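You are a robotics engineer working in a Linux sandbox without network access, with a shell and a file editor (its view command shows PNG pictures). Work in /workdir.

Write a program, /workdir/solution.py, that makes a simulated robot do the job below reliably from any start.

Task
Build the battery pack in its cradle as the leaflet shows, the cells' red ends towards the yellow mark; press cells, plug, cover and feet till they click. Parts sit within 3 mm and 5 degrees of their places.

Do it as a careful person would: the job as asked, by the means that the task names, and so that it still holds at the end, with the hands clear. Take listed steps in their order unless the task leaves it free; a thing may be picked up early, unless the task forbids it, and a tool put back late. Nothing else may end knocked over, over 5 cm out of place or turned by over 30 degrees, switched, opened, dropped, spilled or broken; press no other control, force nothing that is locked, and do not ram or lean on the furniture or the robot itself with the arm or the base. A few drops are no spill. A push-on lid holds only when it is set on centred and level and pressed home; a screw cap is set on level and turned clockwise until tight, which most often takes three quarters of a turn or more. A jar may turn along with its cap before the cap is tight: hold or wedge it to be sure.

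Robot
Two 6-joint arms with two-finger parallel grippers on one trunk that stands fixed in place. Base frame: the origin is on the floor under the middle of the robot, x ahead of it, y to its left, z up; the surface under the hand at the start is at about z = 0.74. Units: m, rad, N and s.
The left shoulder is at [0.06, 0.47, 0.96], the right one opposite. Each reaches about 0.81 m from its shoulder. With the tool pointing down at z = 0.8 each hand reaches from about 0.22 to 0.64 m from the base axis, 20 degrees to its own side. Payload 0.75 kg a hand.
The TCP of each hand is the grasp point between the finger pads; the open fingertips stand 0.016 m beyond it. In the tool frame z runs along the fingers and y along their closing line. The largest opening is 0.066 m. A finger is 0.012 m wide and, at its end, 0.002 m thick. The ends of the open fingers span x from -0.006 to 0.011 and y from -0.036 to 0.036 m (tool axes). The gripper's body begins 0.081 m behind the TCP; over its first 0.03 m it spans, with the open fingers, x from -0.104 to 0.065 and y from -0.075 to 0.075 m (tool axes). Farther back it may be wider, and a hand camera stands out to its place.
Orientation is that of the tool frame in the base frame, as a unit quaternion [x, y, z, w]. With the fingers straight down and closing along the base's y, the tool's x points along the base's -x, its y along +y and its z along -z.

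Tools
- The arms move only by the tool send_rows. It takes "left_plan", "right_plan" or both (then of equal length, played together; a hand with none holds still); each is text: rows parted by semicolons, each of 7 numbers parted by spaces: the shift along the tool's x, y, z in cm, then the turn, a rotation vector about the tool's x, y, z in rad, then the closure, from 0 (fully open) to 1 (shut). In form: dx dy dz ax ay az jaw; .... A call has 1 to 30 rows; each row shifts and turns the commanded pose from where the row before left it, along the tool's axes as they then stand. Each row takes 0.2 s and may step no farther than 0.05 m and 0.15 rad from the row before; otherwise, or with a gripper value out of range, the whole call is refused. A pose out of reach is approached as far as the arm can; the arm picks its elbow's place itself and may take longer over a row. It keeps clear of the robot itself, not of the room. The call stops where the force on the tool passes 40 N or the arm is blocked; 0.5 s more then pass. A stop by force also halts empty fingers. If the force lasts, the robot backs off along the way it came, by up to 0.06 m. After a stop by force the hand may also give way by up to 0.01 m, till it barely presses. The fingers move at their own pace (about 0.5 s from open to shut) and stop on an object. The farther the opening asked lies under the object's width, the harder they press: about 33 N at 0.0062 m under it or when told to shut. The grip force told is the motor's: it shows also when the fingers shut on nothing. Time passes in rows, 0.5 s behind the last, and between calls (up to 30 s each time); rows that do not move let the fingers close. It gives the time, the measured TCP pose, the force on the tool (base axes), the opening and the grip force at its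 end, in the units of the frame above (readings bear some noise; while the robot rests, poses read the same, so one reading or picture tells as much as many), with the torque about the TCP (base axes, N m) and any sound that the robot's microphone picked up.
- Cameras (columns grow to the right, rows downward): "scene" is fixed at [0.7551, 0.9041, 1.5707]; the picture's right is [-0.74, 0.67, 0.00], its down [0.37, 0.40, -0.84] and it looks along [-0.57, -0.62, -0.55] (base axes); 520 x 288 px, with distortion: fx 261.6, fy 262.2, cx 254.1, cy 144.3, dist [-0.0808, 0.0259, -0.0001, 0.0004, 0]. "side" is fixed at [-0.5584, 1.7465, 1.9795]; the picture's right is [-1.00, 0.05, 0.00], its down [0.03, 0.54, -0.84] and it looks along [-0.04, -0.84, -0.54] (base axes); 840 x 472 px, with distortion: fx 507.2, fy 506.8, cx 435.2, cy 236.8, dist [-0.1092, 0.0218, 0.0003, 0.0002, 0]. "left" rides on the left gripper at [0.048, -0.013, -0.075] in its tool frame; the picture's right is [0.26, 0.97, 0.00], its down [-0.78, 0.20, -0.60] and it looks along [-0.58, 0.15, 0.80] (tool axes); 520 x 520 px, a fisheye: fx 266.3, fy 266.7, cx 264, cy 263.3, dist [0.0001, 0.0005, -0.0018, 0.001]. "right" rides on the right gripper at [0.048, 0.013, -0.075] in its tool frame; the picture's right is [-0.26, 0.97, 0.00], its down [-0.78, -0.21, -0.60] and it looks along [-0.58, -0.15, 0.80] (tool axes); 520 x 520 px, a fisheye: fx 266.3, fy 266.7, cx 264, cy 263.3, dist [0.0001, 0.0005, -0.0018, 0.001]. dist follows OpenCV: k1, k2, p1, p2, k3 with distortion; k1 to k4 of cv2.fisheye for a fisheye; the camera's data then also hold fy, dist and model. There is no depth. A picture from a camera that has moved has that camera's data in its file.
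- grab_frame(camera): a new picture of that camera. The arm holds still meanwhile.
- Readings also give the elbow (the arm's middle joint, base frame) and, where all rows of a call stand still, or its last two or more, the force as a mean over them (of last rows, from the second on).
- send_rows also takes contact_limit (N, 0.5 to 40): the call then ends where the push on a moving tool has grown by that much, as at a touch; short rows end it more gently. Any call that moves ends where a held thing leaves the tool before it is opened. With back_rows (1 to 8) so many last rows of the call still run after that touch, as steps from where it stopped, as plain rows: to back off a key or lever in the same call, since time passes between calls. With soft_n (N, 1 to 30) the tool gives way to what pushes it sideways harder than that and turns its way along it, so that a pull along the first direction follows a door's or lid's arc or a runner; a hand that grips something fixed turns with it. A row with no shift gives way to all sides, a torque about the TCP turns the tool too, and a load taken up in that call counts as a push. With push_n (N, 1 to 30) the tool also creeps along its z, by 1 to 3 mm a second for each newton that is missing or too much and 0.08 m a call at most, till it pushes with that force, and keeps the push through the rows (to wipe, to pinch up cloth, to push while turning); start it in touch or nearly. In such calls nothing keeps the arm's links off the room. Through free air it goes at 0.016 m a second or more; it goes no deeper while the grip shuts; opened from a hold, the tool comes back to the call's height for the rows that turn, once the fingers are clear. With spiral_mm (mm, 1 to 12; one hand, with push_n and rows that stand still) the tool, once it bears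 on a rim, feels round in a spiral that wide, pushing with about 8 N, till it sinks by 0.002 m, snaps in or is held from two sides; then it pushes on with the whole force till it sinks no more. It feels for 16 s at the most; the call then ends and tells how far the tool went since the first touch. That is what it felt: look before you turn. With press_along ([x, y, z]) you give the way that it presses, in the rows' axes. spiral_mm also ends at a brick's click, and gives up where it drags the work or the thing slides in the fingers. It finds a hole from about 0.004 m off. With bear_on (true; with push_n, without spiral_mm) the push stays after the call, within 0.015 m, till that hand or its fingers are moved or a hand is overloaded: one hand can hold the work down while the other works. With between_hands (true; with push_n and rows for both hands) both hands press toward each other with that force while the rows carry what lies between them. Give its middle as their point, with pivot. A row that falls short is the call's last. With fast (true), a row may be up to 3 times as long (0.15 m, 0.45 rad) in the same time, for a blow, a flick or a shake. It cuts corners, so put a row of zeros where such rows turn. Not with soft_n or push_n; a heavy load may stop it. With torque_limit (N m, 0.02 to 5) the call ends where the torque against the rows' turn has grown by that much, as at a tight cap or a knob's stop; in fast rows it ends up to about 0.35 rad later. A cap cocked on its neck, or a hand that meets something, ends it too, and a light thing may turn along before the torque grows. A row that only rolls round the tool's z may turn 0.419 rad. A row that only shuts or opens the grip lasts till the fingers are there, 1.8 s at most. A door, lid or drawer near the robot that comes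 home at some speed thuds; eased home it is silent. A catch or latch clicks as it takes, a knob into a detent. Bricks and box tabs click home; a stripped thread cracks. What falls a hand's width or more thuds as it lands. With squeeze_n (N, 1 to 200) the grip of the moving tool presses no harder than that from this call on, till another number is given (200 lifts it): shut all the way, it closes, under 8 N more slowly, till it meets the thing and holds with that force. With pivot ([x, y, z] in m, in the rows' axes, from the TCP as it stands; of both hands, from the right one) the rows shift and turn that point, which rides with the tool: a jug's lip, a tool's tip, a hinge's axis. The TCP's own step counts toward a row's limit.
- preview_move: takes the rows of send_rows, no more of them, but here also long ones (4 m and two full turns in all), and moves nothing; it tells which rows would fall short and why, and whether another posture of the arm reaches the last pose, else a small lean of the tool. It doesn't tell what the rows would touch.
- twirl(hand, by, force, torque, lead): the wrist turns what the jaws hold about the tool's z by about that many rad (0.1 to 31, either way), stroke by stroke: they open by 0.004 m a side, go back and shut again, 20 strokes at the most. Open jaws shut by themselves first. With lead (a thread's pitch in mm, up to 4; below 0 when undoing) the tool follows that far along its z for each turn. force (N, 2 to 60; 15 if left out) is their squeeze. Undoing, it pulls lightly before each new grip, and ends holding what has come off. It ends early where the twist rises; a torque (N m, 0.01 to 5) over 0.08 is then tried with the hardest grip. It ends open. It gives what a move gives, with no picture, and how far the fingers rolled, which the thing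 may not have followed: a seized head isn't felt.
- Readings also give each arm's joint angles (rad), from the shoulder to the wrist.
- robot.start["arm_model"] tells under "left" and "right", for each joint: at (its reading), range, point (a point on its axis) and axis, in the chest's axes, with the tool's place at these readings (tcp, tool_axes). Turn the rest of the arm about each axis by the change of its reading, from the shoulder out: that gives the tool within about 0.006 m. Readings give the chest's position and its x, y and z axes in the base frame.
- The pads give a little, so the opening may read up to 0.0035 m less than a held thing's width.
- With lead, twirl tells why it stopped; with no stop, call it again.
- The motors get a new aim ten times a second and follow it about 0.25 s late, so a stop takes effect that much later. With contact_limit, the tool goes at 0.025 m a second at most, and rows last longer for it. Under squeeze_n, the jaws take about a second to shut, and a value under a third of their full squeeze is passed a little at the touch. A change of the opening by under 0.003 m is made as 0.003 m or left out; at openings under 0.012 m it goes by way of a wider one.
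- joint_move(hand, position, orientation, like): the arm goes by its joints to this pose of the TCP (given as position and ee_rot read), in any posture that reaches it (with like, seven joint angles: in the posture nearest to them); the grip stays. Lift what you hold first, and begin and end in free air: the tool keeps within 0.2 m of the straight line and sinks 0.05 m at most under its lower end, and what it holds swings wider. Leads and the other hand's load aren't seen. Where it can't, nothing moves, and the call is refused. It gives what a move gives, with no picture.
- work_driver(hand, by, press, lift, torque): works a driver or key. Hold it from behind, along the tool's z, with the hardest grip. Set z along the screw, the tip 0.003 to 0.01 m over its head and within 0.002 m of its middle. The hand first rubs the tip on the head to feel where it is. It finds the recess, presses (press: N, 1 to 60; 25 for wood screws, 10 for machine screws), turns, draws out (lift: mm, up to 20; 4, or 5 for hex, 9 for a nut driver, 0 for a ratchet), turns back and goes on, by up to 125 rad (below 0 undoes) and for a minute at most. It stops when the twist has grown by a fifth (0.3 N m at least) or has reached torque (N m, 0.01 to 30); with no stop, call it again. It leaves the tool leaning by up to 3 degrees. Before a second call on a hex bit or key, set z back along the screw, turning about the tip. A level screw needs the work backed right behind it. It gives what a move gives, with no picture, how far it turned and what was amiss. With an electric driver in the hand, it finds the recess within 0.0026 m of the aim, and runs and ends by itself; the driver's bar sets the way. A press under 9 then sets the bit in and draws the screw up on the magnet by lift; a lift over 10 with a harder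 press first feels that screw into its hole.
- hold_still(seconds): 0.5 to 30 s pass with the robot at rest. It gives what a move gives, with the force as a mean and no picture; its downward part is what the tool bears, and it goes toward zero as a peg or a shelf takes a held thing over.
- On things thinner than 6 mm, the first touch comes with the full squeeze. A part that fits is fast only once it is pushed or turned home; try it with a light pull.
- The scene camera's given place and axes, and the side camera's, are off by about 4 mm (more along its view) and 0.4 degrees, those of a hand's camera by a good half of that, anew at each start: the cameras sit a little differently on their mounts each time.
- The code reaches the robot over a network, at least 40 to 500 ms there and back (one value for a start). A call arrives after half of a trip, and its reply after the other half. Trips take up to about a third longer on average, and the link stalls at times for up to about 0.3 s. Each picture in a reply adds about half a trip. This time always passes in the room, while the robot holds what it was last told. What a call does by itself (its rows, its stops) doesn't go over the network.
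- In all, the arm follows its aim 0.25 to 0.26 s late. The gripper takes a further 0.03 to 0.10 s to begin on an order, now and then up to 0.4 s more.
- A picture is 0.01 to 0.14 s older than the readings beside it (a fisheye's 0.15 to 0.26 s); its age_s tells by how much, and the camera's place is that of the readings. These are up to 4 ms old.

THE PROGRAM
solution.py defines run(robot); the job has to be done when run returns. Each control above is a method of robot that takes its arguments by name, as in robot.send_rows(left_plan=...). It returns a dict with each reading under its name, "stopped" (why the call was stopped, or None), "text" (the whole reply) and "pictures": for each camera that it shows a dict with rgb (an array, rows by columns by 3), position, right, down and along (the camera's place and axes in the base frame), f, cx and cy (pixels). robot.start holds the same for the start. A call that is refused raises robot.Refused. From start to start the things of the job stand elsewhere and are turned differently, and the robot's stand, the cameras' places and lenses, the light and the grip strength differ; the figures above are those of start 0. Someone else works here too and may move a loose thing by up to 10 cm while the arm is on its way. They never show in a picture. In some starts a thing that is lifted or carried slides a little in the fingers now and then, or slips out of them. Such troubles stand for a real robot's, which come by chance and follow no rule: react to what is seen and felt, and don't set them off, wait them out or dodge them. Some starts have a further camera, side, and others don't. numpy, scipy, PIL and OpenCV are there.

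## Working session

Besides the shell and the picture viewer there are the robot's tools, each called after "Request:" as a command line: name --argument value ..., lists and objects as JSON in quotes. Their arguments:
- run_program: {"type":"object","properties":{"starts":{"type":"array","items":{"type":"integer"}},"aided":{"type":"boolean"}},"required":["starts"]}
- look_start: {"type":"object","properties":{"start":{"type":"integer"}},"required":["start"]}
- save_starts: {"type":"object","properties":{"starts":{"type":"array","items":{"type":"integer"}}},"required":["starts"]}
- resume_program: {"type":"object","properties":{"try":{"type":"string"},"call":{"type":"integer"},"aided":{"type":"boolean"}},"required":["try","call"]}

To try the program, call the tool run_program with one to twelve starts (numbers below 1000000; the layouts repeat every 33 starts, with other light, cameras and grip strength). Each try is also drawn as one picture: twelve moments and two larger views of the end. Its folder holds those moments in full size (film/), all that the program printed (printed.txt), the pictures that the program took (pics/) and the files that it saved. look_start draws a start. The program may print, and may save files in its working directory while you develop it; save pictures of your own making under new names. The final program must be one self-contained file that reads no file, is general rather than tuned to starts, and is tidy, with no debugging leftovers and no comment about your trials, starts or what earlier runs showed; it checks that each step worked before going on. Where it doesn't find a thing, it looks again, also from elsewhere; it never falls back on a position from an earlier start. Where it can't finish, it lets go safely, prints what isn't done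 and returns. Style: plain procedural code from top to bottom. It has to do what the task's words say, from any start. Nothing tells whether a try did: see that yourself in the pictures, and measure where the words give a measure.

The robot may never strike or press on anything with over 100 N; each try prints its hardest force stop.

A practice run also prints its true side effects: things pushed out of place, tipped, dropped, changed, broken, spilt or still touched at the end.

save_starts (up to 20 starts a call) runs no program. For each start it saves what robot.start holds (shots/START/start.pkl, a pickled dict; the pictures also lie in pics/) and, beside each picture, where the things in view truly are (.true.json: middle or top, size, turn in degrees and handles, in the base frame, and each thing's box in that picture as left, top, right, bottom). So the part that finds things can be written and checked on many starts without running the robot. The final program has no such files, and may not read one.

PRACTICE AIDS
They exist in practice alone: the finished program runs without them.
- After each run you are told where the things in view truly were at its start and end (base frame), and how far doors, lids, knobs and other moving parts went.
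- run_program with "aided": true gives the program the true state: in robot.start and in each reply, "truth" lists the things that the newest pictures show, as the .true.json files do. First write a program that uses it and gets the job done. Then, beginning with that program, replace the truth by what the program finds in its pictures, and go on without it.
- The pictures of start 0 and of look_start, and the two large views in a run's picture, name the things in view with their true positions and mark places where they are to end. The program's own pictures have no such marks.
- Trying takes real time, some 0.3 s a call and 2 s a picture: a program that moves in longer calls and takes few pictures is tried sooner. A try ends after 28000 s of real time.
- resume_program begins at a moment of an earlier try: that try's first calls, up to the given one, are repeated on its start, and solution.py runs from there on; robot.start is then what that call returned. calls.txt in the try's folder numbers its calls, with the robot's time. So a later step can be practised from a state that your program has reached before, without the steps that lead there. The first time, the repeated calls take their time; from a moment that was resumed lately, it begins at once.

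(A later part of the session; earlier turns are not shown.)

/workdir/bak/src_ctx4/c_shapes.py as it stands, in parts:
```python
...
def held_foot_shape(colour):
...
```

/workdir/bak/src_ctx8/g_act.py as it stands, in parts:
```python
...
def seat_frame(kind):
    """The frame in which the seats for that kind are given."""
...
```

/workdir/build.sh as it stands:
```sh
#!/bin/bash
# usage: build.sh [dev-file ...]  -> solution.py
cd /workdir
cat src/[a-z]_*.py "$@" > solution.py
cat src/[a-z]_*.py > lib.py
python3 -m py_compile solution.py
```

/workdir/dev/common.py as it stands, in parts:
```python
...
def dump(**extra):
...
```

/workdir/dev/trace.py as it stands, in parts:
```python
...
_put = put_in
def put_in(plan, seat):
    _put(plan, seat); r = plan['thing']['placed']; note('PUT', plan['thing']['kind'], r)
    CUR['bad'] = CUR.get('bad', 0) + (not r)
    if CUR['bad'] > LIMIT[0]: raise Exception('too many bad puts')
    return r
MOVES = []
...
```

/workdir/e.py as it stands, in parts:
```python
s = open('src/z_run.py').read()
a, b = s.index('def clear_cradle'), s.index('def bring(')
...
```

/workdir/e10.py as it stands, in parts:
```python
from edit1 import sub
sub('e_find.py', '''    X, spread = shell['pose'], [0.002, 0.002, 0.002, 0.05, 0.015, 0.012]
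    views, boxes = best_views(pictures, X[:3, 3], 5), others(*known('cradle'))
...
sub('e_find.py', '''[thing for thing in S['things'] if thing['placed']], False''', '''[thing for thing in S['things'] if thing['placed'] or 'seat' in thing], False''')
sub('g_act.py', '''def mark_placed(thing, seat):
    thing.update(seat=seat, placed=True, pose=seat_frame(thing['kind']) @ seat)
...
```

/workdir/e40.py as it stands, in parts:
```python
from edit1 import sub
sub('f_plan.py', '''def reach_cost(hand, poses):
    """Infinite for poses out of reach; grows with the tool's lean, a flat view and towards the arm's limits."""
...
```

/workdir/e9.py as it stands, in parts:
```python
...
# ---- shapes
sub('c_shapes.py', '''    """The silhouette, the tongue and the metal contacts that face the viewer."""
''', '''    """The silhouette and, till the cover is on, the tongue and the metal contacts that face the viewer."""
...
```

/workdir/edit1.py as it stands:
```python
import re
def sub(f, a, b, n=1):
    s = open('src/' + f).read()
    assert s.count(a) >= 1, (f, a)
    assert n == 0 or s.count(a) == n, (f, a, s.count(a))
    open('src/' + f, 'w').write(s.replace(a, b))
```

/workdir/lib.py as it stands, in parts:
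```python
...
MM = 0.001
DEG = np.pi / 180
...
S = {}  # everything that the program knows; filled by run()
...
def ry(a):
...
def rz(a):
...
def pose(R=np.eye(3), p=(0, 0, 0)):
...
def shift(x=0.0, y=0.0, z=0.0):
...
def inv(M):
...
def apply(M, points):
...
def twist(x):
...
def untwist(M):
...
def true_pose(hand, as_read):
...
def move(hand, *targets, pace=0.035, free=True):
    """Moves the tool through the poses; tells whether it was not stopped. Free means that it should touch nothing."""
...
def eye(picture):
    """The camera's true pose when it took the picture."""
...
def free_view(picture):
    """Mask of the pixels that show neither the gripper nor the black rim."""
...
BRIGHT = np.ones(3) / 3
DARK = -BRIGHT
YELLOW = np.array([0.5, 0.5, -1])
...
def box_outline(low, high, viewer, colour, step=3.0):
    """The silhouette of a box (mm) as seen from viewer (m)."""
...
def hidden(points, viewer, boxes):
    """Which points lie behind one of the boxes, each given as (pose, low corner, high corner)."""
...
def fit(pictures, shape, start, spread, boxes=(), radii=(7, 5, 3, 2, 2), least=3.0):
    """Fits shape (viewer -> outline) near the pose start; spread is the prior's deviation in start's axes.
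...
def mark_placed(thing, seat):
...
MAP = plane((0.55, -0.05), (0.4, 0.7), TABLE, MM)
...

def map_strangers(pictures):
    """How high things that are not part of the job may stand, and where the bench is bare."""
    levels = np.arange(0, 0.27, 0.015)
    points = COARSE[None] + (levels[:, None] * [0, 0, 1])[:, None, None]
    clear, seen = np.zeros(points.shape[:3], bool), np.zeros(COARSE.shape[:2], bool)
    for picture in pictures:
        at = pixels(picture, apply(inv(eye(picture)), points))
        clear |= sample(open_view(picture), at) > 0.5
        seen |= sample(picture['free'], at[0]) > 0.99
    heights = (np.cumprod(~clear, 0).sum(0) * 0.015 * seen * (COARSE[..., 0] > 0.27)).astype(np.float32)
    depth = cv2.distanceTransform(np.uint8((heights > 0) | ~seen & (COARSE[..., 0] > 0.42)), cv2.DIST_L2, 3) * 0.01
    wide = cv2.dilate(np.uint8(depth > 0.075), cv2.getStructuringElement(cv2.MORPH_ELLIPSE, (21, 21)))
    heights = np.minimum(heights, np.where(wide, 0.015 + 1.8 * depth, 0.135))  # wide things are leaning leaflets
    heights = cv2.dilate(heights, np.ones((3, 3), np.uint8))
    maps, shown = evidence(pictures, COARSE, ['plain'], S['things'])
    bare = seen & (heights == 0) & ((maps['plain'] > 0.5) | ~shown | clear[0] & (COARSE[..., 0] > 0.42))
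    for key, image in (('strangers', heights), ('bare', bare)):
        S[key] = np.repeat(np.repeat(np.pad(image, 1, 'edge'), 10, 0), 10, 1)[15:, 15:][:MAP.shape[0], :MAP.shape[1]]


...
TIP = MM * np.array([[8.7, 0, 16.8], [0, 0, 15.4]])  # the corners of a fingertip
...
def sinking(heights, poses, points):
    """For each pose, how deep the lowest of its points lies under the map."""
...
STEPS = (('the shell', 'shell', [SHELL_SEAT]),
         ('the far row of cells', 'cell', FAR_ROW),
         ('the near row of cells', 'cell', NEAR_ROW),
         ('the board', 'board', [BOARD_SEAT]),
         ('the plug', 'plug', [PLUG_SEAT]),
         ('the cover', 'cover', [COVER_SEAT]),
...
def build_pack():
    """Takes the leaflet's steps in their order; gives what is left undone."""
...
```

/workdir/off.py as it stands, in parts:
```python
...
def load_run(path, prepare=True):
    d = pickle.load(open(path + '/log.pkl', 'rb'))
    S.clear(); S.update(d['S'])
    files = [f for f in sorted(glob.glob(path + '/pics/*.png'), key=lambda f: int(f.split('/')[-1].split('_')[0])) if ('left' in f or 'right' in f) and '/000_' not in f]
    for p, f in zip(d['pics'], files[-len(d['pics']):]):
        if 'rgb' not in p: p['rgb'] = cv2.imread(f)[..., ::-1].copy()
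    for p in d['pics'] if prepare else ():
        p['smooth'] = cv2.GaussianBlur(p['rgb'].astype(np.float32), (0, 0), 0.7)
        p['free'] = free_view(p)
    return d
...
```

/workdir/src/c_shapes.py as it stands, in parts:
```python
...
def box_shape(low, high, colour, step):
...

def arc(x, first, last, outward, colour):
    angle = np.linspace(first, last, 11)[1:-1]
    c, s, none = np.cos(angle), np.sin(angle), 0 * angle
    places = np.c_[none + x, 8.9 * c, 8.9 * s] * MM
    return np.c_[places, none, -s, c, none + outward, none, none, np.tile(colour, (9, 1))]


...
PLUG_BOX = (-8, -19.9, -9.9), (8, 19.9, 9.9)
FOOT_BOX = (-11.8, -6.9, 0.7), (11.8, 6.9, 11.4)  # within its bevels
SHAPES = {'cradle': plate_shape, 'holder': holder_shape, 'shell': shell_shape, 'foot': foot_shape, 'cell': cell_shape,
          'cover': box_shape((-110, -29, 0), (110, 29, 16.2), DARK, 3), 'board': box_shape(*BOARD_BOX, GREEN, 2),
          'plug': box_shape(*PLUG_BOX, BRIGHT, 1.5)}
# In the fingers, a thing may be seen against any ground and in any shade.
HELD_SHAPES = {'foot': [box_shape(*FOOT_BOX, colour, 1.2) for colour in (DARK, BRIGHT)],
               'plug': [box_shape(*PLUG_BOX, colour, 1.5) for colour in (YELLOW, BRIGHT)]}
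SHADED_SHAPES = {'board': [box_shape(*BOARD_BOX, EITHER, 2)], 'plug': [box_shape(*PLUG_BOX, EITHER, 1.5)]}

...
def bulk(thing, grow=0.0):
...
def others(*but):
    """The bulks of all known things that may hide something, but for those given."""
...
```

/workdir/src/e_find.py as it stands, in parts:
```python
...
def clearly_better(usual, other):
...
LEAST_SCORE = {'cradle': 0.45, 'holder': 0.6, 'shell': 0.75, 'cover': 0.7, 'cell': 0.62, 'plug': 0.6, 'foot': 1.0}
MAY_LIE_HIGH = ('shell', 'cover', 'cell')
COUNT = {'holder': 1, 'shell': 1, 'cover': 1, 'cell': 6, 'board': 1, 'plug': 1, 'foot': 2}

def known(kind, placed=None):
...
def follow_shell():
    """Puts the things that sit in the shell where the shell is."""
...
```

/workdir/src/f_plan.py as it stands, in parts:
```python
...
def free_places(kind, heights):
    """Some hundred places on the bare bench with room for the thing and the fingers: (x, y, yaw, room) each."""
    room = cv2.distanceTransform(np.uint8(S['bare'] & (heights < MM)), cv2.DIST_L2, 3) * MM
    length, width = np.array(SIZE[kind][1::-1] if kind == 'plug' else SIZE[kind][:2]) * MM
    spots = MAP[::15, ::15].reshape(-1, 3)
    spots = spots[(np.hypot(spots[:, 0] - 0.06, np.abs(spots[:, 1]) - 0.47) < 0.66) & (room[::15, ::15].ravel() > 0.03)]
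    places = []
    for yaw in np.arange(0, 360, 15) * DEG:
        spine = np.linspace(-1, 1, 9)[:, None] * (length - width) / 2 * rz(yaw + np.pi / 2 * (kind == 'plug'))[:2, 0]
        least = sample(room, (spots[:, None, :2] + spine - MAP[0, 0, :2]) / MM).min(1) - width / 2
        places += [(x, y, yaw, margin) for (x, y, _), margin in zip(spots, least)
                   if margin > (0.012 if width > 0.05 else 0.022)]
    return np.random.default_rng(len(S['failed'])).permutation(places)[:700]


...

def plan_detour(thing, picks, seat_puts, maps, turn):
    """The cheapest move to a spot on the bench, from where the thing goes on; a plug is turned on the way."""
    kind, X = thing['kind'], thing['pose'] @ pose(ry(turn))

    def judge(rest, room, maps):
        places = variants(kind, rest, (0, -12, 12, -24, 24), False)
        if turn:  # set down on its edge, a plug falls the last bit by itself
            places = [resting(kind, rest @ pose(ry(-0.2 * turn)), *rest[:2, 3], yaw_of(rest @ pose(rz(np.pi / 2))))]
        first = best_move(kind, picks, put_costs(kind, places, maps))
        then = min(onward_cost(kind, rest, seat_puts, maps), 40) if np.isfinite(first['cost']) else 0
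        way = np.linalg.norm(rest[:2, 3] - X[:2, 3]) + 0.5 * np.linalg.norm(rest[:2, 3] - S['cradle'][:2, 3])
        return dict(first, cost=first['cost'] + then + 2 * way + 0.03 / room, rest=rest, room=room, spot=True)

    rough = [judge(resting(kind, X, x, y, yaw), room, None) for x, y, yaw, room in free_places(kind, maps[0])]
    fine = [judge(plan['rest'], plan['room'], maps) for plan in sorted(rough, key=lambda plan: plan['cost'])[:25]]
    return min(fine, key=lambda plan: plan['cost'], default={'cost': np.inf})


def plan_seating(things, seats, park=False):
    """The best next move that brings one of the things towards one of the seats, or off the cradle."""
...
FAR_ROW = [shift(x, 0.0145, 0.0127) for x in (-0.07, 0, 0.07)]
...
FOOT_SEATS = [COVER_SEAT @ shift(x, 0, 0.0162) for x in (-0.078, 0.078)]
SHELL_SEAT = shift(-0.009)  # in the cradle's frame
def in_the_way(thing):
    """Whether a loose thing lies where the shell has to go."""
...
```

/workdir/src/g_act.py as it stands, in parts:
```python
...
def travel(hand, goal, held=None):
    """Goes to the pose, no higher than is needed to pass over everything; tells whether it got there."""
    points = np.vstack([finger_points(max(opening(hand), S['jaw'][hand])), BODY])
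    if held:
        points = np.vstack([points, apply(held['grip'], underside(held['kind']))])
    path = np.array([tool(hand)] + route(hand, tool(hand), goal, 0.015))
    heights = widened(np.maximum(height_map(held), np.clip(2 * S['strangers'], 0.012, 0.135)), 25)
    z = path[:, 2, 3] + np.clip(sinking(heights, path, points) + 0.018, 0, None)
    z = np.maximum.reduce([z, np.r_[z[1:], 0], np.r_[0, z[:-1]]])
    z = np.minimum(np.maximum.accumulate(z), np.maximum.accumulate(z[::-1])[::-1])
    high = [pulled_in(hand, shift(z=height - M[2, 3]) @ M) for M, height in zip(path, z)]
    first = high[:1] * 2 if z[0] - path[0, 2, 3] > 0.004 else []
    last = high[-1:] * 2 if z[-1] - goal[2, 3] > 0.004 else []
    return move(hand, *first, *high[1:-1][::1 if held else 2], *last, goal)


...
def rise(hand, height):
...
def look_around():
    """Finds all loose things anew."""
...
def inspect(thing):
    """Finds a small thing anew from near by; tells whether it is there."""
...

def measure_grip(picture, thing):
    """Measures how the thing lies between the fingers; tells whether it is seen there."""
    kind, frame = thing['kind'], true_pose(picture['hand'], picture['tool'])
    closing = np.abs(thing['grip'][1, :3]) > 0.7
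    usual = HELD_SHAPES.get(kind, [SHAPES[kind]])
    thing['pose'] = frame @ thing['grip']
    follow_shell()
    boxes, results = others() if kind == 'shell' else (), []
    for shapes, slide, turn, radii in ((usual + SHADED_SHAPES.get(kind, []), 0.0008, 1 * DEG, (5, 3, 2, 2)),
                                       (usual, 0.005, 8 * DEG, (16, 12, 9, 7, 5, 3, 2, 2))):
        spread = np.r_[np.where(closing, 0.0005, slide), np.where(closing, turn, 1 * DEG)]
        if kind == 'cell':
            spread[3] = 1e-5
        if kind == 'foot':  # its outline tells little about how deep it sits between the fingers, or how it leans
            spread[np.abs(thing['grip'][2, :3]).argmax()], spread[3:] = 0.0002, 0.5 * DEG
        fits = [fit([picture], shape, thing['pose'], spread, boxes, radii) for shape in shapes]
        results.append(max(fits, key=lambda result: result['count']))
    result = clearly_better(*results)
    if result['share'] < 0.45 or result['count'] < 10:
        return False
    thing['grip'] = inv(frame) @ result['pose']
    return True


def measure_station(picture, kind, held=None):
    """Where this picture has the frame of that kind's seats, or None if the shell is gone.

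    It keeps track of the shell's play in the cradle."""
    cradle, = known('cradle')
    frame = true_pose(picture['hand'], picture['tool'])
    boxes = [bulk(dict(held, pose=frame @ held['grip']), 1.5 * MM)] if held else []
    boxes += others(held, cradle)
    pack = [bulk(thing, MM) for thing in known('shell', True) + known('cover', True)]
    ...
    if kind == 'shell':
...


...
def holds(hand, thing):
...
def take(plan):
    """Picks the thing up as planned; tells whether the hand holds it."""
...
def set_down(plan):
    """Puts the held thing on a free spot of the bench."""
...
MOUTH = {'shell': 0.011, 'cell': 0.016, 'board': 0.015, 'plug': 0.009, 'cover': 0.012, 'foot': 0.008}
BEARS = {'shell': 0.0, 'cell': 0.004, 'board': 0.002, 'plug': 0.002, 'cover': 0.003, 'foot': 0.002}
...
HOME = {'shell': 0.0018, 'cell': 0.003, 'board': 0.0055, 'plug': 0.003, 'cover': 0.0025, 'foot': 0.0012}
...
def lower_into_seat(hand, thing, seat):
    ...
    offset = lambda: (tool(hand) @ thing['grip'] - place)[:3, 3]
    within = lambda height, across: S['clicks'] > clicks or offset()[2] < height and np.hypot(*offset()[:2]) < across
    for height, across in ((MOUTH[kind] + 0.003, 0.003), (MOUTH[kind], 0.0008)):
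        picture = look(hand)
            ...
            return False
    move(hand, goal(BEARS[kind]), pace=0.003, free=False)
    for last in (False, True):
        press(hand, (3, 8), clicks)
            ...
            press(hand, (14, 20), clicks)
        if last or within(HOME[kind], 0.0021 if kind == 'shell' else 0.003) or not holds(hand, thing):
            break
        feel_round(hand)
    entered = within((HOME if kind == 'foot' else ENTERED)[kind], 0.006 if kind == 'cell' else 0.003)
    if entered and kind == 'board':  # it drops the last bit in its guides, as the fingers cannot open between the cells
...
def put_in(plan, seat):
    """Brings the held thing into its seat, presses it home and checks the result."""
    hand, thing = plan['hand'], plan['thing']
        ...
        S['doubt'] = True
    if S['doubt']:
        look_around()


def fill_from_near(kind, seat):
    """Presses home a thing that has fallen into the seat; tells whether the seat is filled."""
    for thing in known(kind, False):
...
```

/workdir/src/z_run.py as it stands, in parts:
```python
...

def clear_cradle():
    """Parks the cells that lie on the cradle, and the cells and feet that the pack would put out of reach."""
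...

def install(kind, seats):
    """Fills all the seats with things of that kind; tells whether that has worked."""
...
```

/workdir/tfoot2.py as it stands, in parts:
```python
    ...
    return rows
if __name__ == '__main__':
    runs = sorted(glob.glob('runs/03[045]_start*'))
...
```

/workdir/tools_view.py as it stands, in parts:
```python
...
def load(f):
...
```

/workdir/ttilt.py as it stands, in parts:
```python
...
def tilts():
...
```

```bash
cd /workdir && cat tgrip.py tmouth.py; timeout 200 ./py tgrip.py | tail -30
```

```text
import glob, re, numpy as np
from collections import Counter
N = Counter()
for f in sorted(glob.glob('runs/0[34][0-9]_start*/notes.txt')):
    if '173' in f: continue
    L = open(f).read().split('\n'); kind = None; seq = []
    for l in L + [' PLAN x']:
        if ' PLAN ' in l:
            if seq:
                N[kind] += 1
                tot = np.sum([s[1] for s in seq], 0); bad = any(not s[0] for s in seq)
                big = np.abs(tot[:3]).max() > {'cell': 5, 'plug': 3.5, 'foot': 2.5}.get(kind, 5) or np.abs(tot[3:]).max() > 6
                if big or bad and kind != 'foot': print(f[5:-10], kind, ''.join('+-'[not s[0]] for s in seq), tot.round(1), 'w', seq[0][2], 'share', [s[3] for s in seq][:4], res)
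                if kind == 'foot': N['foot ends' if float(seq[0][2]) > 18 else 'foot sides', res] += 1
            kind = l.split()[2] if len(l.split()) > 2 else None; seq = []; res = ''
        elif ' grip ' in l:
            v = [float(x) for x in re.findall(r'\[([^\]|(]*)\]', l)[0].split()]
            seq.append(('True' in l, v, l.split()[-1], max(float(x) for x in re.findall(r', ([\d.]+)\)', l))))
        elif ' PUT ' in l: res += l.split()[-1][0]
        elif 'spiral' in l: res += 's'
        elif ' TIPS' in l: res += 't'
        elif 'left the tool' in l: res += '!'
print(N)
import glob, re, numpy as np
rows = []
for f in sorted(glob.glob('runs/0[34][0-9]_start*/notes.txt')):
    L = open(f).read().split('\n'); kind = None
    for l in L:
        if ' PLAN ' in l: kind = l.split()[2]; last = None; pushed = False; grips = ''
        elif ' TAKE ' in l: last = None; grips = ''
        elif ' grip ' in l: grips += '+-'['False' in l]
        elif ' settle ' in l and not pushed: last = np.array([float(x) for x in re.findall(r'\[([^\]|]*)\]', l)[0].split()])
        elif ' push ' in l: pushed = True
        elif ' LOWER ' in l:
            if last is not None and pushed: rows.append((kind, 'True' in l, np.hypot(*last[:2]), last[2], f[5:-10], grips))
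            last = None; pushed = False; grips = ''
for kind in ('shell', 'cell', 'board', 'plug', 'cover', 'foot'):
    R = [r for r in rows if r[0] == kind]
    print(kind, len(R), 'fail', sum(not r[1] for r in R))
    for r in R:
        if ('173' not in r[4]) and (r[2] > 2.8 or abs(r[3]) > 3.5 or '-' in r[5] and kind != 'foot'): print('   ', r[1], '%.1f %.1f' % r[2:4], *r[4:])
030_start107 plug ++ [-3.4 -0.1  3.6 -0.4 -8.8  0. ] w 39.1 share [0.82, 0.85] 
034_start123 foot ++ [ 3.3 -0.1 -0.1  0.   0.2  0.2] w 12.4 share [0.84, 1.0] 
034_start125 cover +++++++++ [-7.1 -2.9 -9.7  1.   9.4 -2.5] w 57.3 share [0.97, 0.95, 0.91, 0.94] sssstT
034_start127 foot -++ [-0.7 -5.1  0.   0.  -0.1 -0.3] w 22.2 share [0.33, 0.76, 0.66] T
034_start144 plug +++ [ 0.2 -0.3 -2.1  0.2 -7.9  0. ] w 39.0 share [0.95, 0.82, 1.0] tT
034_start145 plug +++ [ 0.7 -0.1 -0.6  0.3 -7.4 -0.2] w 39.2 share [0.94, 0.81, 0.84] T
034_start145 foot -+ [-0.4  4.6  0.   0.  -0.1  0.2] w 22.1 share [0.42, 0.5] 
034_start146 foot ++ [ 3.6 -0.1  0.   0.   0.  -0.1] w 12.3 share [0.94, 0.71] 
035_start147 cell +++ [ 0.5 -0.1  0.5  0.   8.8  0.8] w 17.2 share [0.51, 0.66, 0.75] T
035_start148 cover +++ [ 2.8 -0.3 -6.1  0.2 -6.4  0.1] w 57.4 share [1.0, 1.0, 0.98] T
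035_start148 foot -+- [0.  3.4 0.  0.  0.  0. ] w 23.9 share [0.2, 0.6, 0.29] tT
035_start149 foot +++ [-2.7 -0.8  0.  -0.3  0.1 -0.3] w 12.2 share [1.0, 0.61, 0.85] tF
035_start150 shell ++ [-0.3 -0.2 -6.  -0.4  3.9 -0.1] w 57.3 share [0.89, 0.99] 
035_start152 foot -++ [-0.2  2.6  0.   0.   0.  -0.6] w 22.2 share [0.43, 0.63, 0.62] T
035_start154 foot +++ [ 2.9 -0.9  0.   0.   0.   0.1] w 12.3 share [0.91, 0.77, 0.59] T
035_start154 foot ++ [-0.1 -2.9  0.  -0.1  0.  -0.1] w 21.9 share [0.97, 1.0] 
035_start155 plug +++ [ 1.3 -0.1 -0.2  0.1 -8.7 -0.2] w 39.2 share [0.97, 0.87, 1.0] stT
039_start171 plug +++ [ 0.4 -0.1 -0.2  0.2 -8.6 -0.4] w 39.3 share [1.0, 0.82, 0.89] tT
039_start171 foot ++ [-0.4 -3.1  0.   0.1  0.   0.2] w 22.1 share [0.97, 1.0] 
039_start178 shell +++ [-1.6  0.3 -6.2  0.1 -4.1 -0.4] w 57.3 share [1.0, 0.99, 0.99] T
039_start182 plug +++ [ 1.2 -0.1 -1.2 -0.4 -6.3  0.1] w 39.2 share [0.9, 0.8, 0.8] tT
041_start172 plug +++ [ 0.6 -0.2 -0.9  0.  -8.1 -0.1] w 39.1 share [1.0, 0.84, 0.86] tT
041_start176 cell +++ [ 1.9  0.2 -6.1  0.  16.3  0.3] w 17.1 share [0.74, 0.8, 0.8] T
041_start177 plug +++ [ 1.1  0.2 -1.3 -0.1 -8.1 -0.1] w 39.1 share [0.89, 0.8, 0.83] tT
041_start179 foot +++ [ 0.  -2.9  0.  -0.2  0.   0. ] w 22.0 share [0.73, 0.91, 1.0] T
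041_start180 foot ++ [ 3.5 -0.5  0.   0.  -0.1 -0.1] w 12.3 share [0.79, 1.0] 
041_start181 plug +++ [ 1.   0.1 -1.2  0.  -7.4 -0.1] w 39.0 share [0.85, 0.83, 0.95] stT
041_start181 foot +++ [0.  6.6 0.  0.1 0.  0. ] w 21.9 share [0.78, 1.0, 0.62] F
041_start185 foot +++ [ 0.  -2.6  0.   0.1  0.1  0.2] w 21.9 share [0.88, 0.5, 1.0] T
Counter({'cell': 537, 'foot': 149, 'plug': 126, 'shell': 100, 'cover': 65, 'board': 57, ('foot ends', 'T'): 56, ('foot sides', 'T'): 41, ('foot ends', ''): 22, ('foot sides', ''): 14, ('foot ends', 'tT'): 4, ('foot ends', 'sT'): 4, ('foot sides', 'sT'): 3, ('foot sides', 'tT'): 2, ('foot ends', '!T'): 1, ('foot sides', 'tF'): 1, ('foot ends', 'F'): 1})
```

```bash
cd /workdir && time timeout 500 ./py tfootg.py | cut -c1-200; cut -c1-170 runs/041_start181/notes.txt | grep -n "PLAN foot" 
```

```text
030_start102 tT ends -0.3(43) -0.4(43) 0.0(43) | -0.3(43) -0.4(43) 0.0(43) | -0.3(43) -0.4(43) 0.0(43)
034_start128 ssT side -1.2(27) -0.2(18) -0.0(22) | -1.2(27) -0.2(18) -0.1(31) | -1.2(27) -0.2(18) -0.1(31)
034_start130 ssT ends 0.3(28) 0.3(39) 0.0(40) | 0.3(28) 0.3(39) 0.0(40) | 0.3(28) 0.3(39) 0.0(40)
034_start146 sT ends 0.2(34) -0.0(18) 0.0(32) | 0.2(34) 0.1(33) 0.1(32) | 0.2(34) 0.1(33) 0.1(32)
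035_start147 tT ends 0.1(40) 0.0(39) 0.0(27) | 0.1(40) 0.0(39) 0.0(27) | 0.1(40) 0.0(39) 0.0(27)
035_start148 tT ends -3.4(7) 0.0(21) 0.0(12) | -3.4(7) -3.4(12) -3.4(12) | -3.4(7) -3.4(12) -3.4(12)
035_start149 tF side -0.3(46) -0.1(28) -0.0(39) | -0.3(46) -0.2(43) -0.1(45) | -0.3(46) -0.2(43) -0.1(45)
035_start149 tT ends -0.2(41) -0.1(41) -0.0(39) | -0.2(41) -0.1(41) -0.0(39) | -0.2(41) -0.1(41) -0.0(39)
035_start150 ssT ends -0.2(41) -0.2(30) 0.0(31) | -0.2(41) -0.2(30) 0.0(31) | -0.2(41) -0.2(30) 0.0(31)
039_start190 sT ends 0.2(36) -0.1(39) -0.0(36) | 0.2(36) -0.1(39) -0.0(36) | 0.2(36) -0.1(39) -0.0(36)
039_start191 tT side -0.1(27) -0.2(33) -0.0(35) | -0.1(27) -0.2(33) -0.0(35) | -0.1(27) -0.2(33) -0.0(35)
041_start175 ssT side -0.2(30) -0.1(29) -0.0(32) | -0.2(30) -0.1(29) -0.0(32) | -0.2(30) -0.1(29) -0.0(32)
041_start176 tT side -0.7(30) -0.0(34) 0.0(31) | -0.7(30) -0.0(34) 0.0(31) | -0.7(30) -0.0(34) 0.0(31)
041_start181 F ends -4.2(25) -0.1(33) -0.0(16) | -4.2(25) -4.5(20) -4.5(21) | -4.2(25) -4.5(20) -4.5(21)
041_start181 ssT side -0.2(33) -0.1(28) -0.0(24) | -0.2(33) -0.1(28) -0.0(24) | -0.2(33) -0.1(28) -0.0(24)
old 96 [0.03 0.05 0.05]
ground 96 [0.04 0.05 0.25]
both 96 [0.04 0.05 0.25]
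274:[692|113] PLAN foot right seat1 cost 0.1 lean 5 6 from [ 560.1 -140.5  738.7] to [495.6 -68.9 769.4]
301:[802|133] PLAN foot right seat1 cost 0.1 lean 5 6 from [ 428.  -304.2  738.8] to [495.8 -67.9 769.4]
real	0m44.619s
user	0m44.398s
sys	0m0.350s
```

```bash
cd /workdir && cp -r src bak/src_041 && cat > e41.py <<'EOF'
from edit1 import sub
# 1 carry clearance
sub('g_act.py', """    z = path[:, 2, 3] + np.clip(sinking(heights, path, points) + 0.018, 0, None)
""", """    clearance = 0.04 if held and held['kind'] in LARGE else 0.018
    z = path[:, 2, 3] + np.clip(sinking(heights, path, points) + clearance, 0, None)
""")
sub('e_find.py', "MAY_LIE_HIGH = ('shell', 'cover', 'cell')\n", "LARGE = ('shell', 'cover')\nMAY_LIE_HIGH = (*LARGE, 'cell')\n")
# 2, 5 measure_grip
s = open('src/g_act.py').read()
a, b = s.index('def measure_grip'), s.index('def measure_station')
s = s[:a] + '''def fit_held(picture, thing, shapes, slide, turn, tilts=(0,)):
    """The best fit to a thing in the fingers that may have slid and turned by that much, after one of the tilts."""
    kind, grip = thing['kind'], thing['grip']
    closing = np.abs(grip[1, :3]) > 0.7
    spread = np.r_[np.where(closing, 0.0005, slide), np.where(closing, turn, 1 * DEG)]
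    if kind == 'cell':
        spread[3] = 1e-5
    if kind == 'foot':  # its outline tells little about how deep it sits between the fingers, or how it leans
        spread[np.abs(grip[2, :3]).argmax()], spread[3:] = 0.0002, 0.5 * DEG
    tips = inv(grip) @ shift(*TIP.mean(0))
    starts = [thing['pose'] @ tips @ pose(ry(tilt * DEG)) @ inv(tips) for tilt in tilts]
    boxes, radii = others() if kind == 'shell' else (), (16, 12, 9, 7) * (slide > MM) + (5, 3, 2, 2)
    fits = [fit([picture], shape, start, spread, boxes, radii) for shape in shapes for start in starts]
    return max(fits, key=lambda result: result['count'])


def measure_grip(picture, thing):
    """Measures how the thing lies between the fingers; tells whether it is seen there."""
    kind, frame = thing['kind'], true_pose(picture['hand'], picture['tool'])
    thing['pose'] = frame @ thing['grip']
    follow_shell()
    shapes = {'foot': [held_foot_shape(thing['pose'])], 'plug': HELD_PLUG_SHAPES}.get(kind, [SHAPES[kind]])
    result = fit_held(picture, thing, shapes + SHADED_SHAPES.get(kind, []), 0.0008, 1 * DEG)
    result = clearly_better(result, fit_held(picture, thing, shapes, 0.005, 8 * DEG))
    if result['share'] < 0.8 and kind in MAY_LIE_HIGH:
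        result = clearly_better(result, fit_held(picture, thing, shapes, 0.005, 8 * DEG, (-30, -20, -10, 10, 20, 30)))
    if result['share'] < 0.45 or result['count'] < 10:
        return False
    thing['grip'] = inv(frame) @ result['pose']
    return True


''' + s[b:]
open('src/g_act.py', 'w').write(s)
sub('c_shapes.py', """HELD_SHAPES = {'foot': [box_shape(*FOOT_BOX, colour, 1.2) for colour in (DARK, BRIGHT)],
               'plug': [box_shape(*PLUG_BOX, colour, 1.5) for colour in (YELLOW, BRIGHT)]}
""", """HELD_PLUG_SHAPES = [box_shape(*PLUG_BOX, colour, 1.5) for colour in (YELLOW, BRIGHT)]
""")
sub('c_shapes.py', """def arc(x, first""", '''def held_foot_shape(X):
    """The silhouette of a foot near X, which is darker than the bench behind it, but lighter than the cover."""
    def shape(viewer):
        edges = box_outline(*FOOT_BOX, viewer, DARK, 1.2)
        beyond = apply(X, viewer + 3 * (edges[:, :3] - viewer))
        edges[hidden(beyond, apply(X, viewer), [bulk(cover) for cover in known('cover')]), 9:] = BRIGHT
        return edges
    return shape


def arc(x, first''')
EOF
./py e41.py && ./build.sh && cat > tgrip2.py <<'EOF'
"""new measure_grip against the logged one, on held2_KIND.pkl"""
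from off import *
import sys
kind = sys.argv[1]
C = pickle.load(open(f'held2_{kind}.pkl', 'rb')); n = 0
for c in C:
    S.update(c['S']); thing = {'kind': kind, 'grip': c['grip'], 'placed': False}
    for p, g in zip(c['pics'][:5], c['grips']):
        p['smooth'] = cv2.GaussianBlur(p['rgb'].astype(np.float32), (0, 0), 0.7); p['free'] = free_view(p)
        S['things'] = [t for t in p['things'] if not (t['kind'] == kind and 'grip' in t and not t['placed'] and kind != 'cell')] + [thing]
        ok = measure_grip(p, thing); e = untwist(inv(g) @ thing['grip']) / ([MM] * 3 + [DEG] * 3); n += 1
        if np.abs(e).max() > 0.7 or not ok: print(c['run'], c['res'], p['index'], ok, e)
        thing['grip'] = g
        del p['smooth'], p['free']
print(kind, len(C), n)
EOF
cat theld2.py; ls -la held2_*
```

```text
"""held sequences of a kind with start grip, measured grips and outcome -> held2_KIND.pkl"""
from off import *
import sys, re
kind = sys.argv[1]; out = []
for run in sorted(glob.glob('runs/03[03459]_start*') + glob.glob('runs/04*_start*')):
    try: d = load_run(run, False)
    except Exception as e: continue
    cur = None; k = None
    for l in open(run + '/notes.txt'):
        i = int(l.split('|')[1].split(']')[0]); w = l.split('] ', 1)[1].split()
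        if w[0] == 'PLAN': k = w[1]; cur = None; spot = 'spot' in l
        if w[0] == 'grip' and k == kind:
            p = d['pics'][i]; fr = true_pose(p['hand'], p['tool'])
            g = inv(fr) @ [f for f in d['fits'] if f['pics'] == [i]][0]['start']
            if cur is None:
                cur = dict(run=run[5:], grip=g, pics=[], grips=[], res='spot' if spot else '', S={k_: S[k_] for k_ in ('offsets', 'mount')}); out.append(cur)
            v = np.array([float(x) for x in re.findall(r'\[([^\]|(]*)\]', l)[0].split()]) * ([MM] * 3 + [DEG] * 3)
            cur['grips'].append(g @ twist(v)); cur['pics'].append(p)
        elif cur is not None:
            cur['res'] += {'PUT': w[-1][0], 'TIPS': 't', 'FELT': 's'}.get(w[0], '') + 's' * ('spiral' in l)
pickle.dump(out, open(f'held2_{kind}.pkl', 'wb'))
print(len(out), sum(len(c['pics']) for c in out))
-rw-r--r-- 1 agent agent 331634237 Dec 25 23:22 held2_foot.pkl
```

```bash
cd /workdir && rm held2_foot.pkl && cat > tgrip2.py <<'EOF'
"""new measure_grip against the logged one"""
from off import *
import sys, re
n = 0
for run in sorted(sum([glob.glob(g) for g in sys.argv[1:]], [])):
    try: d = load_run(run, False)
    except Exception as e: continue
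    k = None
    for l in open(run + '/notes.txt'):
        i = int(l.split('|')[1].split(']')[0]); w = l.split('] ', 1)[1].split()
        if w[0] == 'PLAN': k = w[1]
        if w[0] == 'grip':
            p = d['pics'][i]; fr = true_pose(p['hand'], p['tool'])
            X = [f for f in d['fits'] if f['pics'] == [i]][0]['start']; g = inv(fr) @ X
            v = np.array([float(x) for x in re.findall(r'\[([^\]|(]*)\]', l)[0].split()]) * ([MM] * 3 + [DEG] * 3)
            share = max(float(x) for x in re.findall(r', ([\d.]+)\)', l))
            if share > 0.85 and k != 'foot' and i % 7: continue
            p['smooth'] = cv2.GaussianBlur(p['rgb'].astype(np.float32), (0, 0), 0.7); p['free'] = free_view(p)
            S['things'] = p['things']
            thing = min([t for t in S['things'] if t['kind'] == k and 'grip' in t], key=lambda t: np.abs(t['grip'] - g).sum())
            thing['grip'] = g
            ok = measure_grip(p, thing); e = untwist(inv(g @ twist(v)) @ thing['grip']) / ([MM] * 3 + [DEG] * 3); n += 1
            if np.abs(e).max() > 0.7 or ok != (w[1] == 'True'): print(run[5:], k, i, w[1], ok, share, e.round(1))
            del p['smooth'], p['free']
print(n)
EOF
time timeout 550 ./py tgrip2.py 'runs/03[459]_start*' 'runs/041*' | cut -c1-150 | head -90
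```

```text
034_start125 foot 124 True False 0.57 [ 0.9  0.3 -0.1  0.   0.   0. ]
035_start148 foot 107 True False 0.6 [ 0.  -3.4  0.   0.   0.   0. ]
035_start149 cell 68 True True 0.74 [ 0.3 -0.  -1.  -0.1 -2.3 -0.4]
035_start152 cell 77 True True 0.59 [ 1.5 -0.   0.4  0.1  2.6  0.1]
035_start155 foot 110 False True 0.38 [-0.2 -1.1  0.1  0.  -0.1 -0.1]
039_start182 cell 81 True True 0.7 [ 0.2  0.  -1.3  0.1 -3.3 -0.3]
039_start191 foot 100 True False 0.58 [0.3 0.2 0.  0.  0.  0. ]
041_start173 shell 35 True True 0.62 [ 5.9  0.  -0.1 -0.3 -0.1  0. ]
041_start173 shell 36 False True 0.35 [  4.5   0.3  -0.8   0.3 -10.5  -0.4]
041_start173 shell 37 False True 0.4 [ 6.7  0.1  0.1  0.6 -5.8 -1.7]
041_start173 shell 38 False True 0.39 [ 7.2  0.1  0.2  1.3 -8.9 -1.6]
041_start173 shell 39 False True 0.44 [ 5.3  0.2 -0.2  0.8 -7.9 -1.2]
041_start173 shell 41 False True 0.39 [ 7.3  0.1  0.5  1.  -5.2 -2.7]
041_start173 shell 42 False True 0.38 [ 7.4  0.2  0.4  1.2 -6.3 -2.7]
041_start173 shell 73 False True 0.37 [ 0.8 -0.   0.1  0.4 -8.5 -1.4]
041_start173 shell 74 False True 0.37 [ 1.4 -0.1  0.3  0.1 -7.3 -2.5]
041_start173 shell 75 False True 0.39 [ 1.7 -0.   0.3  0.5 -8.3 -2.4]
041_start173 shell 76 True True 0.56 [ 7.5 -0.4  1.5  0.2 -2.  -0.5]
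041_start173 shell 77 False True 0.33 [  6.1  -0.2   1.    1.3 -11.4  -1.6]
041_start173 shell 78 False True 0.22 [  5.7   0.    0.3   1.5 -18.4  -2.5]
041_start181 foot 117 True True 1.0 [ 0.  -4.4  0.  -0.1 -0.   0. ]
041_start181 foot 118 True True 0.62 [-0.  -4.5  0.  -0.  -0.  -0.1]
893
real	2m27.281s
user	2m22.589s
sys	0m2.675s
```

```bash
cd /workdir && cat > e42.py <<'EOF'
from edit1 import sub
sub('g_act.py', "    if result['share'] < 0.45 or result['count'] < 10:\n        return False\n    thing['grip']", "    if result['share'] < (0.35 if kind == 'foot' else 0.45) or result['count'] < 10:\n        return False\n    thing['grip']")
sub('g_act.py', """    within = lambda height, across: S['clicks'] > clicks or offset()[2] < height and np.hypot(*offset()[:2]) < across
""", """    within = lambda height, across: offset()[2] < height and np.hypot(*offset()[:2]) < across
    clicked = lambda: S['clicks'] > clicks and within(MOUTH[kind], 0.008)
""")
sub('g_act.py', """        measure_grip(picture, thing)
        station = measure_station(picture, kind, thing)
        if station is None:
            return False
""", """        seen = measure_grip(picture, thing) or kind not in LARGE
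        station = measure_station(picture, kind, thing)
        if station is None or not seen:
            return False
""")
sub('g_act.py', """    move(hand, goal(BEARS[kind]), pace=0.003, free=False)
""", """    if not within(MOUTH[kind] + 0.0047, 0.0055):  # something keeps it from the seat's mouth
        rise(hand, 0.01)
        return False
    move(hand, goal(BEARS[kind]), pace=0.003, free=False)
""")
sub('g_act.py', """        if last or within(HOME[kind], 0.0021 if kind == 'shell' else 0.003) or not holds(hand, thing):
""", """        if last or clicked() or within(HOME[kind], 0.0021 if kind == 'shell' else 0.003) or not holds(hand, thing):
""")
sub('g_act.py', """    entered = within((HOME if""", """    entered = clicked() or within((HOME if""")
EOF
./py e42.py && ./build.sh && cut -c1-170 runs/041_start183/notes.txt | grep "PLAN\|SURVEY" | head -12; timeout 100 ./py t183.py | head -20
cat > tclick.py <<'EOF'
import glob, re, numpy as np
rows = {}
for f in sorted(glob.glob('runs/0[34][0-9]_start*/notes.txt')):
    for l in open(f):
        if ' PLAN ' in l: kind = l.split()[2]; last = None
        elif ' push ' in l: last = np.array([float(x) for x in re.findall(r'\[([^\]|]*)\]', l)[0].split()])
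        elif ' LOWER True clicks' in l and int(l.split()[-1]) > 0 and last is not None: rows.setdefault(kind, []).append((np.hypot(*last[:2]), last[2], f[5:-10]))
for k, R in rows.items():
    print(k, len(R), 'lateral', sorted([(round(r[0], 1), r[2]) for r in R])[-3:], 'z', sorted([(round(r[1], 1), r[2]) for r in R])[-3:])
EOF
./py tclick.py | sed 's/np.float64//g'
```

```text
[78|11] SURVEY 1116112
[78|11] PLAN cell left spot cost 3.1 lean 15 11 from [523.5  53.8 753. ] to [345. 180. 749.]
[128|16] PLAN shell none
[146|24] SURVEY 1116112
[161|24] PLAN shell none
[174|32] SURVEY 1116112
[190|32] PLAN shell none
[204|40] SURVEY 1116112
[222|40] PLAN shell none
[235|48] SURVEY 1116112
[250|48] PLAN shell none
[263|56] SURVEY 1116112
cradle [542.89   5.85 745.28] -89.52001803275456
holder [403.91   4.45 740.16] 90.52374626568914
shell [517.28 240.82 738.33] 174.27121217131474
cover [ 503.39 -202.9   740.53] 0.5679187876813839
cell [569.8  188.03 747.75] 153.43427633241538
cell [343.37 -32.26 747.61] 91.91028603862068
cell [422.17 140.24 748.61] 1.7665860101227941
cell [ 617.93 -141.04  749.17] 52.34214391310163
cell [ 646.58 -312.55  750.98] -81.74412322126724
cell [334.8  181.4  749.71] 60.01088127732234
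board [442.51   5.04 746.61] 90.31864526496858
plug [ 456.33 -357.11  747.98] 17.06778538608494
foot [ 423.36 -148.02  738.75] 167.4721525483782
foot [ 546.94 -301.72  738.97] 153.22117555195464
left pick 114 2.905134592119387 put 43 0.6685940008498257 inf
right pick 0 inf put 20 1.1099595576923322 inf
190 [[ 375.   -330.    105.     14.59]
 [ 390.   -390.    270.     20.66]
 [ 360.   -600.    270.     13.98]
 [ 375.   -375.    105.     16.57]
cell 341 lateral [((4.0), '030_start106'), ((4.0), '041_start185'), ((4.2), '041_start176')] z [((3.1), '030_start100'), ((3.2), '035_start147'), ((6.3), '030_start106')]
plug 49 lateral [((2.4), '039_start192'), ((2.8), '041_start184'), ((2.9), '030_start104')] z [((1.7), '035_start159'), ((1.9), '034_start127'), ((2.5), '039_start192')]
cover 51 lateral [((2.8), '041_start185'), ((2.9), '035_start152'), ((2.9), '041_start181')] z [((1.7), '034_start123'), ((1.7), '035_start151'), ((3.2), '035_start152')]
foot 107 lateral [((2.5), '035_start150'), ((2.8), '041_start175'), ((3.5), '034_start146')] z [((3.6), '030_start100'), ((3.8), '034_start130'), ((10.1), '041_start181')]
```

```bash
cd /workdir && cat > bench.py <<'EOF'
"""ideal execution of the plans on recorded (and shifted, flipped) layouts: ./py bench.py seed0 seed1 [kinds]"""
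from off import *
import sys, time, os
if not os.path.exists('layouts.pkl'):
    L = {}
    for run in sorted(glob.glob('runs/03[03459]_start*') + glob.glob('runs/041_start*')):
        try: d = pickle.load(open(run + '/log.pkl', 'rb'))
        except Exception: continue
        n = int(run.split('start')[1]); p = d['pics'][12] if len(d['pics']) > 12 else None
        if p and len(p['things']) == 14:
            s = d['S']
            L[n % 33] = dict(things=[{k: t[k] for k in ('kind', 'pose', 'placed')} for t in p['things']], strangers=s['strangers'][::10, ::10].copy(), bare=s['bare'][::10, ::10].copy(), offsets=s['offsets'], mount=s['mount'], run=run[5:])
    pickle.dump(L, open('layouts.pkl', 'wb'))
L = pickle.load(open('layouts.pkl', 'rb'))
def setup(l, seed):
    rng = np.random.default_rng(seed * 100 + l); c = L[l]
    dx, dy = (rng.integers(-1, 2), rng.integers(-2, 3)) if seed else (0, 0)
    S.clear(); S.update(offsets=c['offsets'], mount=c['mount'], failed=[], former=[], things=[], doubt=False, clicks=0)
    for k in ('strangers', 'bare'):
        S[k] = np.repeat(np.repeat(np.roll(c[k], (dy, dx), (0, 1)), 10, 0), 10, 1)[:MAP.shape[0], :MAP.shape[1]]
    for t in c['things']:
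        X = shift(dx * 0.01, dy * 0.01) @ t['pose']
        if seed and t['kind'] in ('shell', 'cell', 'plug') and rng.random() < 0.5:
            m = apply(X, [0.009 * (t['kind'] == 'shell'), 0, 0]); X = shift(*m) @ pose(rz(np.pi)) @ shift(*-m) @ X
        S['things'].append(dict(t, pose=X))
    S['cradle'] = known('cradle')[0]['pose']
OUT = []
def take_(plan): OUT.append('%s%s%.0f' % (plan['thing']['kind'][:2], '>' if plan['spot'] else ':', plan['cost'])); return True
def set_down_(plan): plan['thing']['pose'] = plan['rest']
def put_in_(plan, seat): mark_placed(plan['thing'], seat); return True
def look_around_():
    OUT.append('LOOK')
    if OUT.count('LOOK') > 2: raise StopIteration
lib.take, lib.set_down, lib.put_in, lib.look_around = take_, set_down_, put_in_, look_around_
lib.inspect = lambda t: True; lib.fill_from_near = lambda *a: False
if __name__ == '__main__':
    steps = int(sys.argv[3]); only = [int(x) for x in sys.argv[4].split(',')] if len(sys.argv) > 4 else sorted(L)
    lib.STEPS = lib.STEPS[:steps]
    for seed in range(int(sys.argv[1]), int(sys.argv[2])):
        for l in only:
            setup(l, seed); OUT.clear(); t0 = time.time()
            try: r = lib.build_pack()
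            except StopIteration: r = ['stuck']
            bad = r or any(float(o[3:]) > 14 for o in OUT if o != 'LOOK') or OUT.count('LOOK') > 1 or any(o.startswith('sh>') or o.startswith('co>') for o in OUT)
            if bad or len(only) < 5: print(seed, l, 'FAIL' if r else 'ok', ' '.join(OUT[:-1]), '%.0fs' % (time.time() - t0), flush=True)
    print('done', len(L))
EOF
time timeout 560 ./py bench.py 0 4 1
```

```text
0 0 ok ce>1 ce>1 ce>2 sh>6 sh:5 19s
0 3 ok ce>2 sh>21 sh>17 sh:0 8s
0 5 ok ce>1 ce>2 sh>8 sh:6 13s
0 13 ok ce>2 ce>2 ce>4 ce>14 sh>14 sh:11 28s
0 14 ok ce>2 ce>2 ce>3 fo>41 sh>2 sh:1 25s
0 18 FAIL ce>3 LOOK LOOK 10s
0 19 ok ce>1 ce>1 sh>12 sh:7 12s
0 20 ok ce>1 ce>2 ce>2 sh>4 sh:2 17s
0 24 ok ce>3 ce>3 sh>4 sh:3 12s
0 30 ok ce>3 sh>11 sh:10 7s
0 32 ok ce>1 ce>3 sh>4 sh:3 11s
1 3 ok ce>2 sh>9 sh:6 8s
1 5 ok ce>1 ce>2 sh>5 sh:4 14s
real	9m20.014s
user	9m19.376s
sys	0m0.500s
```

```bash
cd /workdir && cat > e43.py <<'EOF'
from edit1 import sub
sub('f_plan.py', "if margin > (0.012 if width > 0.05 else 0.022)]", "if margin > (0.004 if kind in LARGE else 0.022)]")
sub('f_plan.py', """        return dict(first, cost=first['cost'] + then + 2 * way + 0.03 / room, rest=rest, room=room, spot=True)
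""", """        cost = first['cost'] + then + 2 * way + 0.03 / room + 6 * crowding(rest) * (kind != 'shell')
        return dict(first, cost=cost, rest=rest, room=room, spot=True)
""")
sub('f_plan.py', """def plan_detour(thing""", '''def crowding(X):
    """From 0 to 1: how much a thing at X takes of the room that the shell needs to be turned on the bench."""
    return max([1 - np.linalg.norm((shell['pose'] - X)[:2, 3]) / 0.22 for shell in known('shell', False)] + [0])


def plan_detour(thing''')
s = open('src/z_run.py').read()
a, b = s.index('def clear_cradle'), s.index('def install')
s = s[:a] + '''def park(things):
    """Sets one of the things, which are of one kind, down on a free spot of the bench."""
    kind = things[0]['kind']
    seat = {'shell': np.eye(4), 'cell': FAR_ROW[1], 'foot': FOOT_SEATS[0]}[kind]
    plan = plan_seating(things, [S['cradle'] @ SHELL_SEAT @ seat], park=True)
    if np.isfinite(plan['cost']) and take(plan):
        set_down(plan)
    if kind == 'shell' or not np.isfinite(plan['cost']):
        look_around()


def clear_cradle():
    """Parks what lies on the cradle, and the cells and feet that the pack would put out of reach."""
    for shell in filter(in_the_way, known('shell', False)):
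        park([shell])
    for _ in range(12):
        cells, feet = known('cell', False), known('foot', False)
        things = list(filter(in_the_way, cells)) or list(filter(too_far, cells)) or list(filter(behind_pack, feet))
        if not things:
            return
        park(things)


def make_room():
    """Parks the small thing that lies nearest to the shell."""
    near = [thing for thing in known('cell', False) + known('foot', False) if crowding(thing['pose'])]
    if near:
        park([max(near, key=lambda thing: crowding(thing['pose']))])


def bring(kind, seats):
    """Makes one move that brings a thing of that kind towards one of the seats; tells whether it found one."""
    if not known(kind, False) or kind == 'plug' and not inspect(known(kind)[0]):
        return False
    loose = known(kind, False)
    first = [thing for thing in loose if in_the_way(thing)] or loose
    plan = plan_seating(first, [seat_frame(kind) @ seat for seat in seats])
    if not np.isfinite(plan['cost']):
        make_room()
        return False
    if take(plan):
        if plan['spot']:
            set_down(plan)
        elif not put_in(plan, seats[plan['seat']]) and kind == 'shell':
            clear_cradle()
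    return True


''' + s[b:]
open('src/z_run.py', 'w').write(s)
sub('g_act.py', '''presses it home and checks the result."""''', '''presses it home and checks it; tells whether it seemed to go in."""''')
sub('g_act.py', """    if S['doubt']:
        look_around()


def fill""", """    if S['doubt']:
        look_around()
    return entered


def fill""")
s = open('dev/trace.py').read()
s = s.replace("    _put(plan, seat); r = plan", "    entered = _put(plan, seat); r = plan").replace("raise Exception('too many bad puts')\n    return r", "raise Exception('too many bad puts')\n    return entered")
open('dev/trace.py', 'w').write(s)
EOF
./py e43.py && ./build.sh && (timeout 1500 ./py bench.py 0 3 1 > b0.txt 2>&1 &) ; timeout 200 ./py bench.py 0 1 1 18,3,13; ./py show.py runs/041_start181 119,120,121,122,123,124,125,126 0.7 4
```

```text
0 18 ok ce>4 sh>33 sh:8 11s
0 3 ok ce>2 sh>10 sh:6 9s
0 13 ok ce>2 ce>2 ce>4 ce>15 sh>14 sh:11 31s
done 33
```

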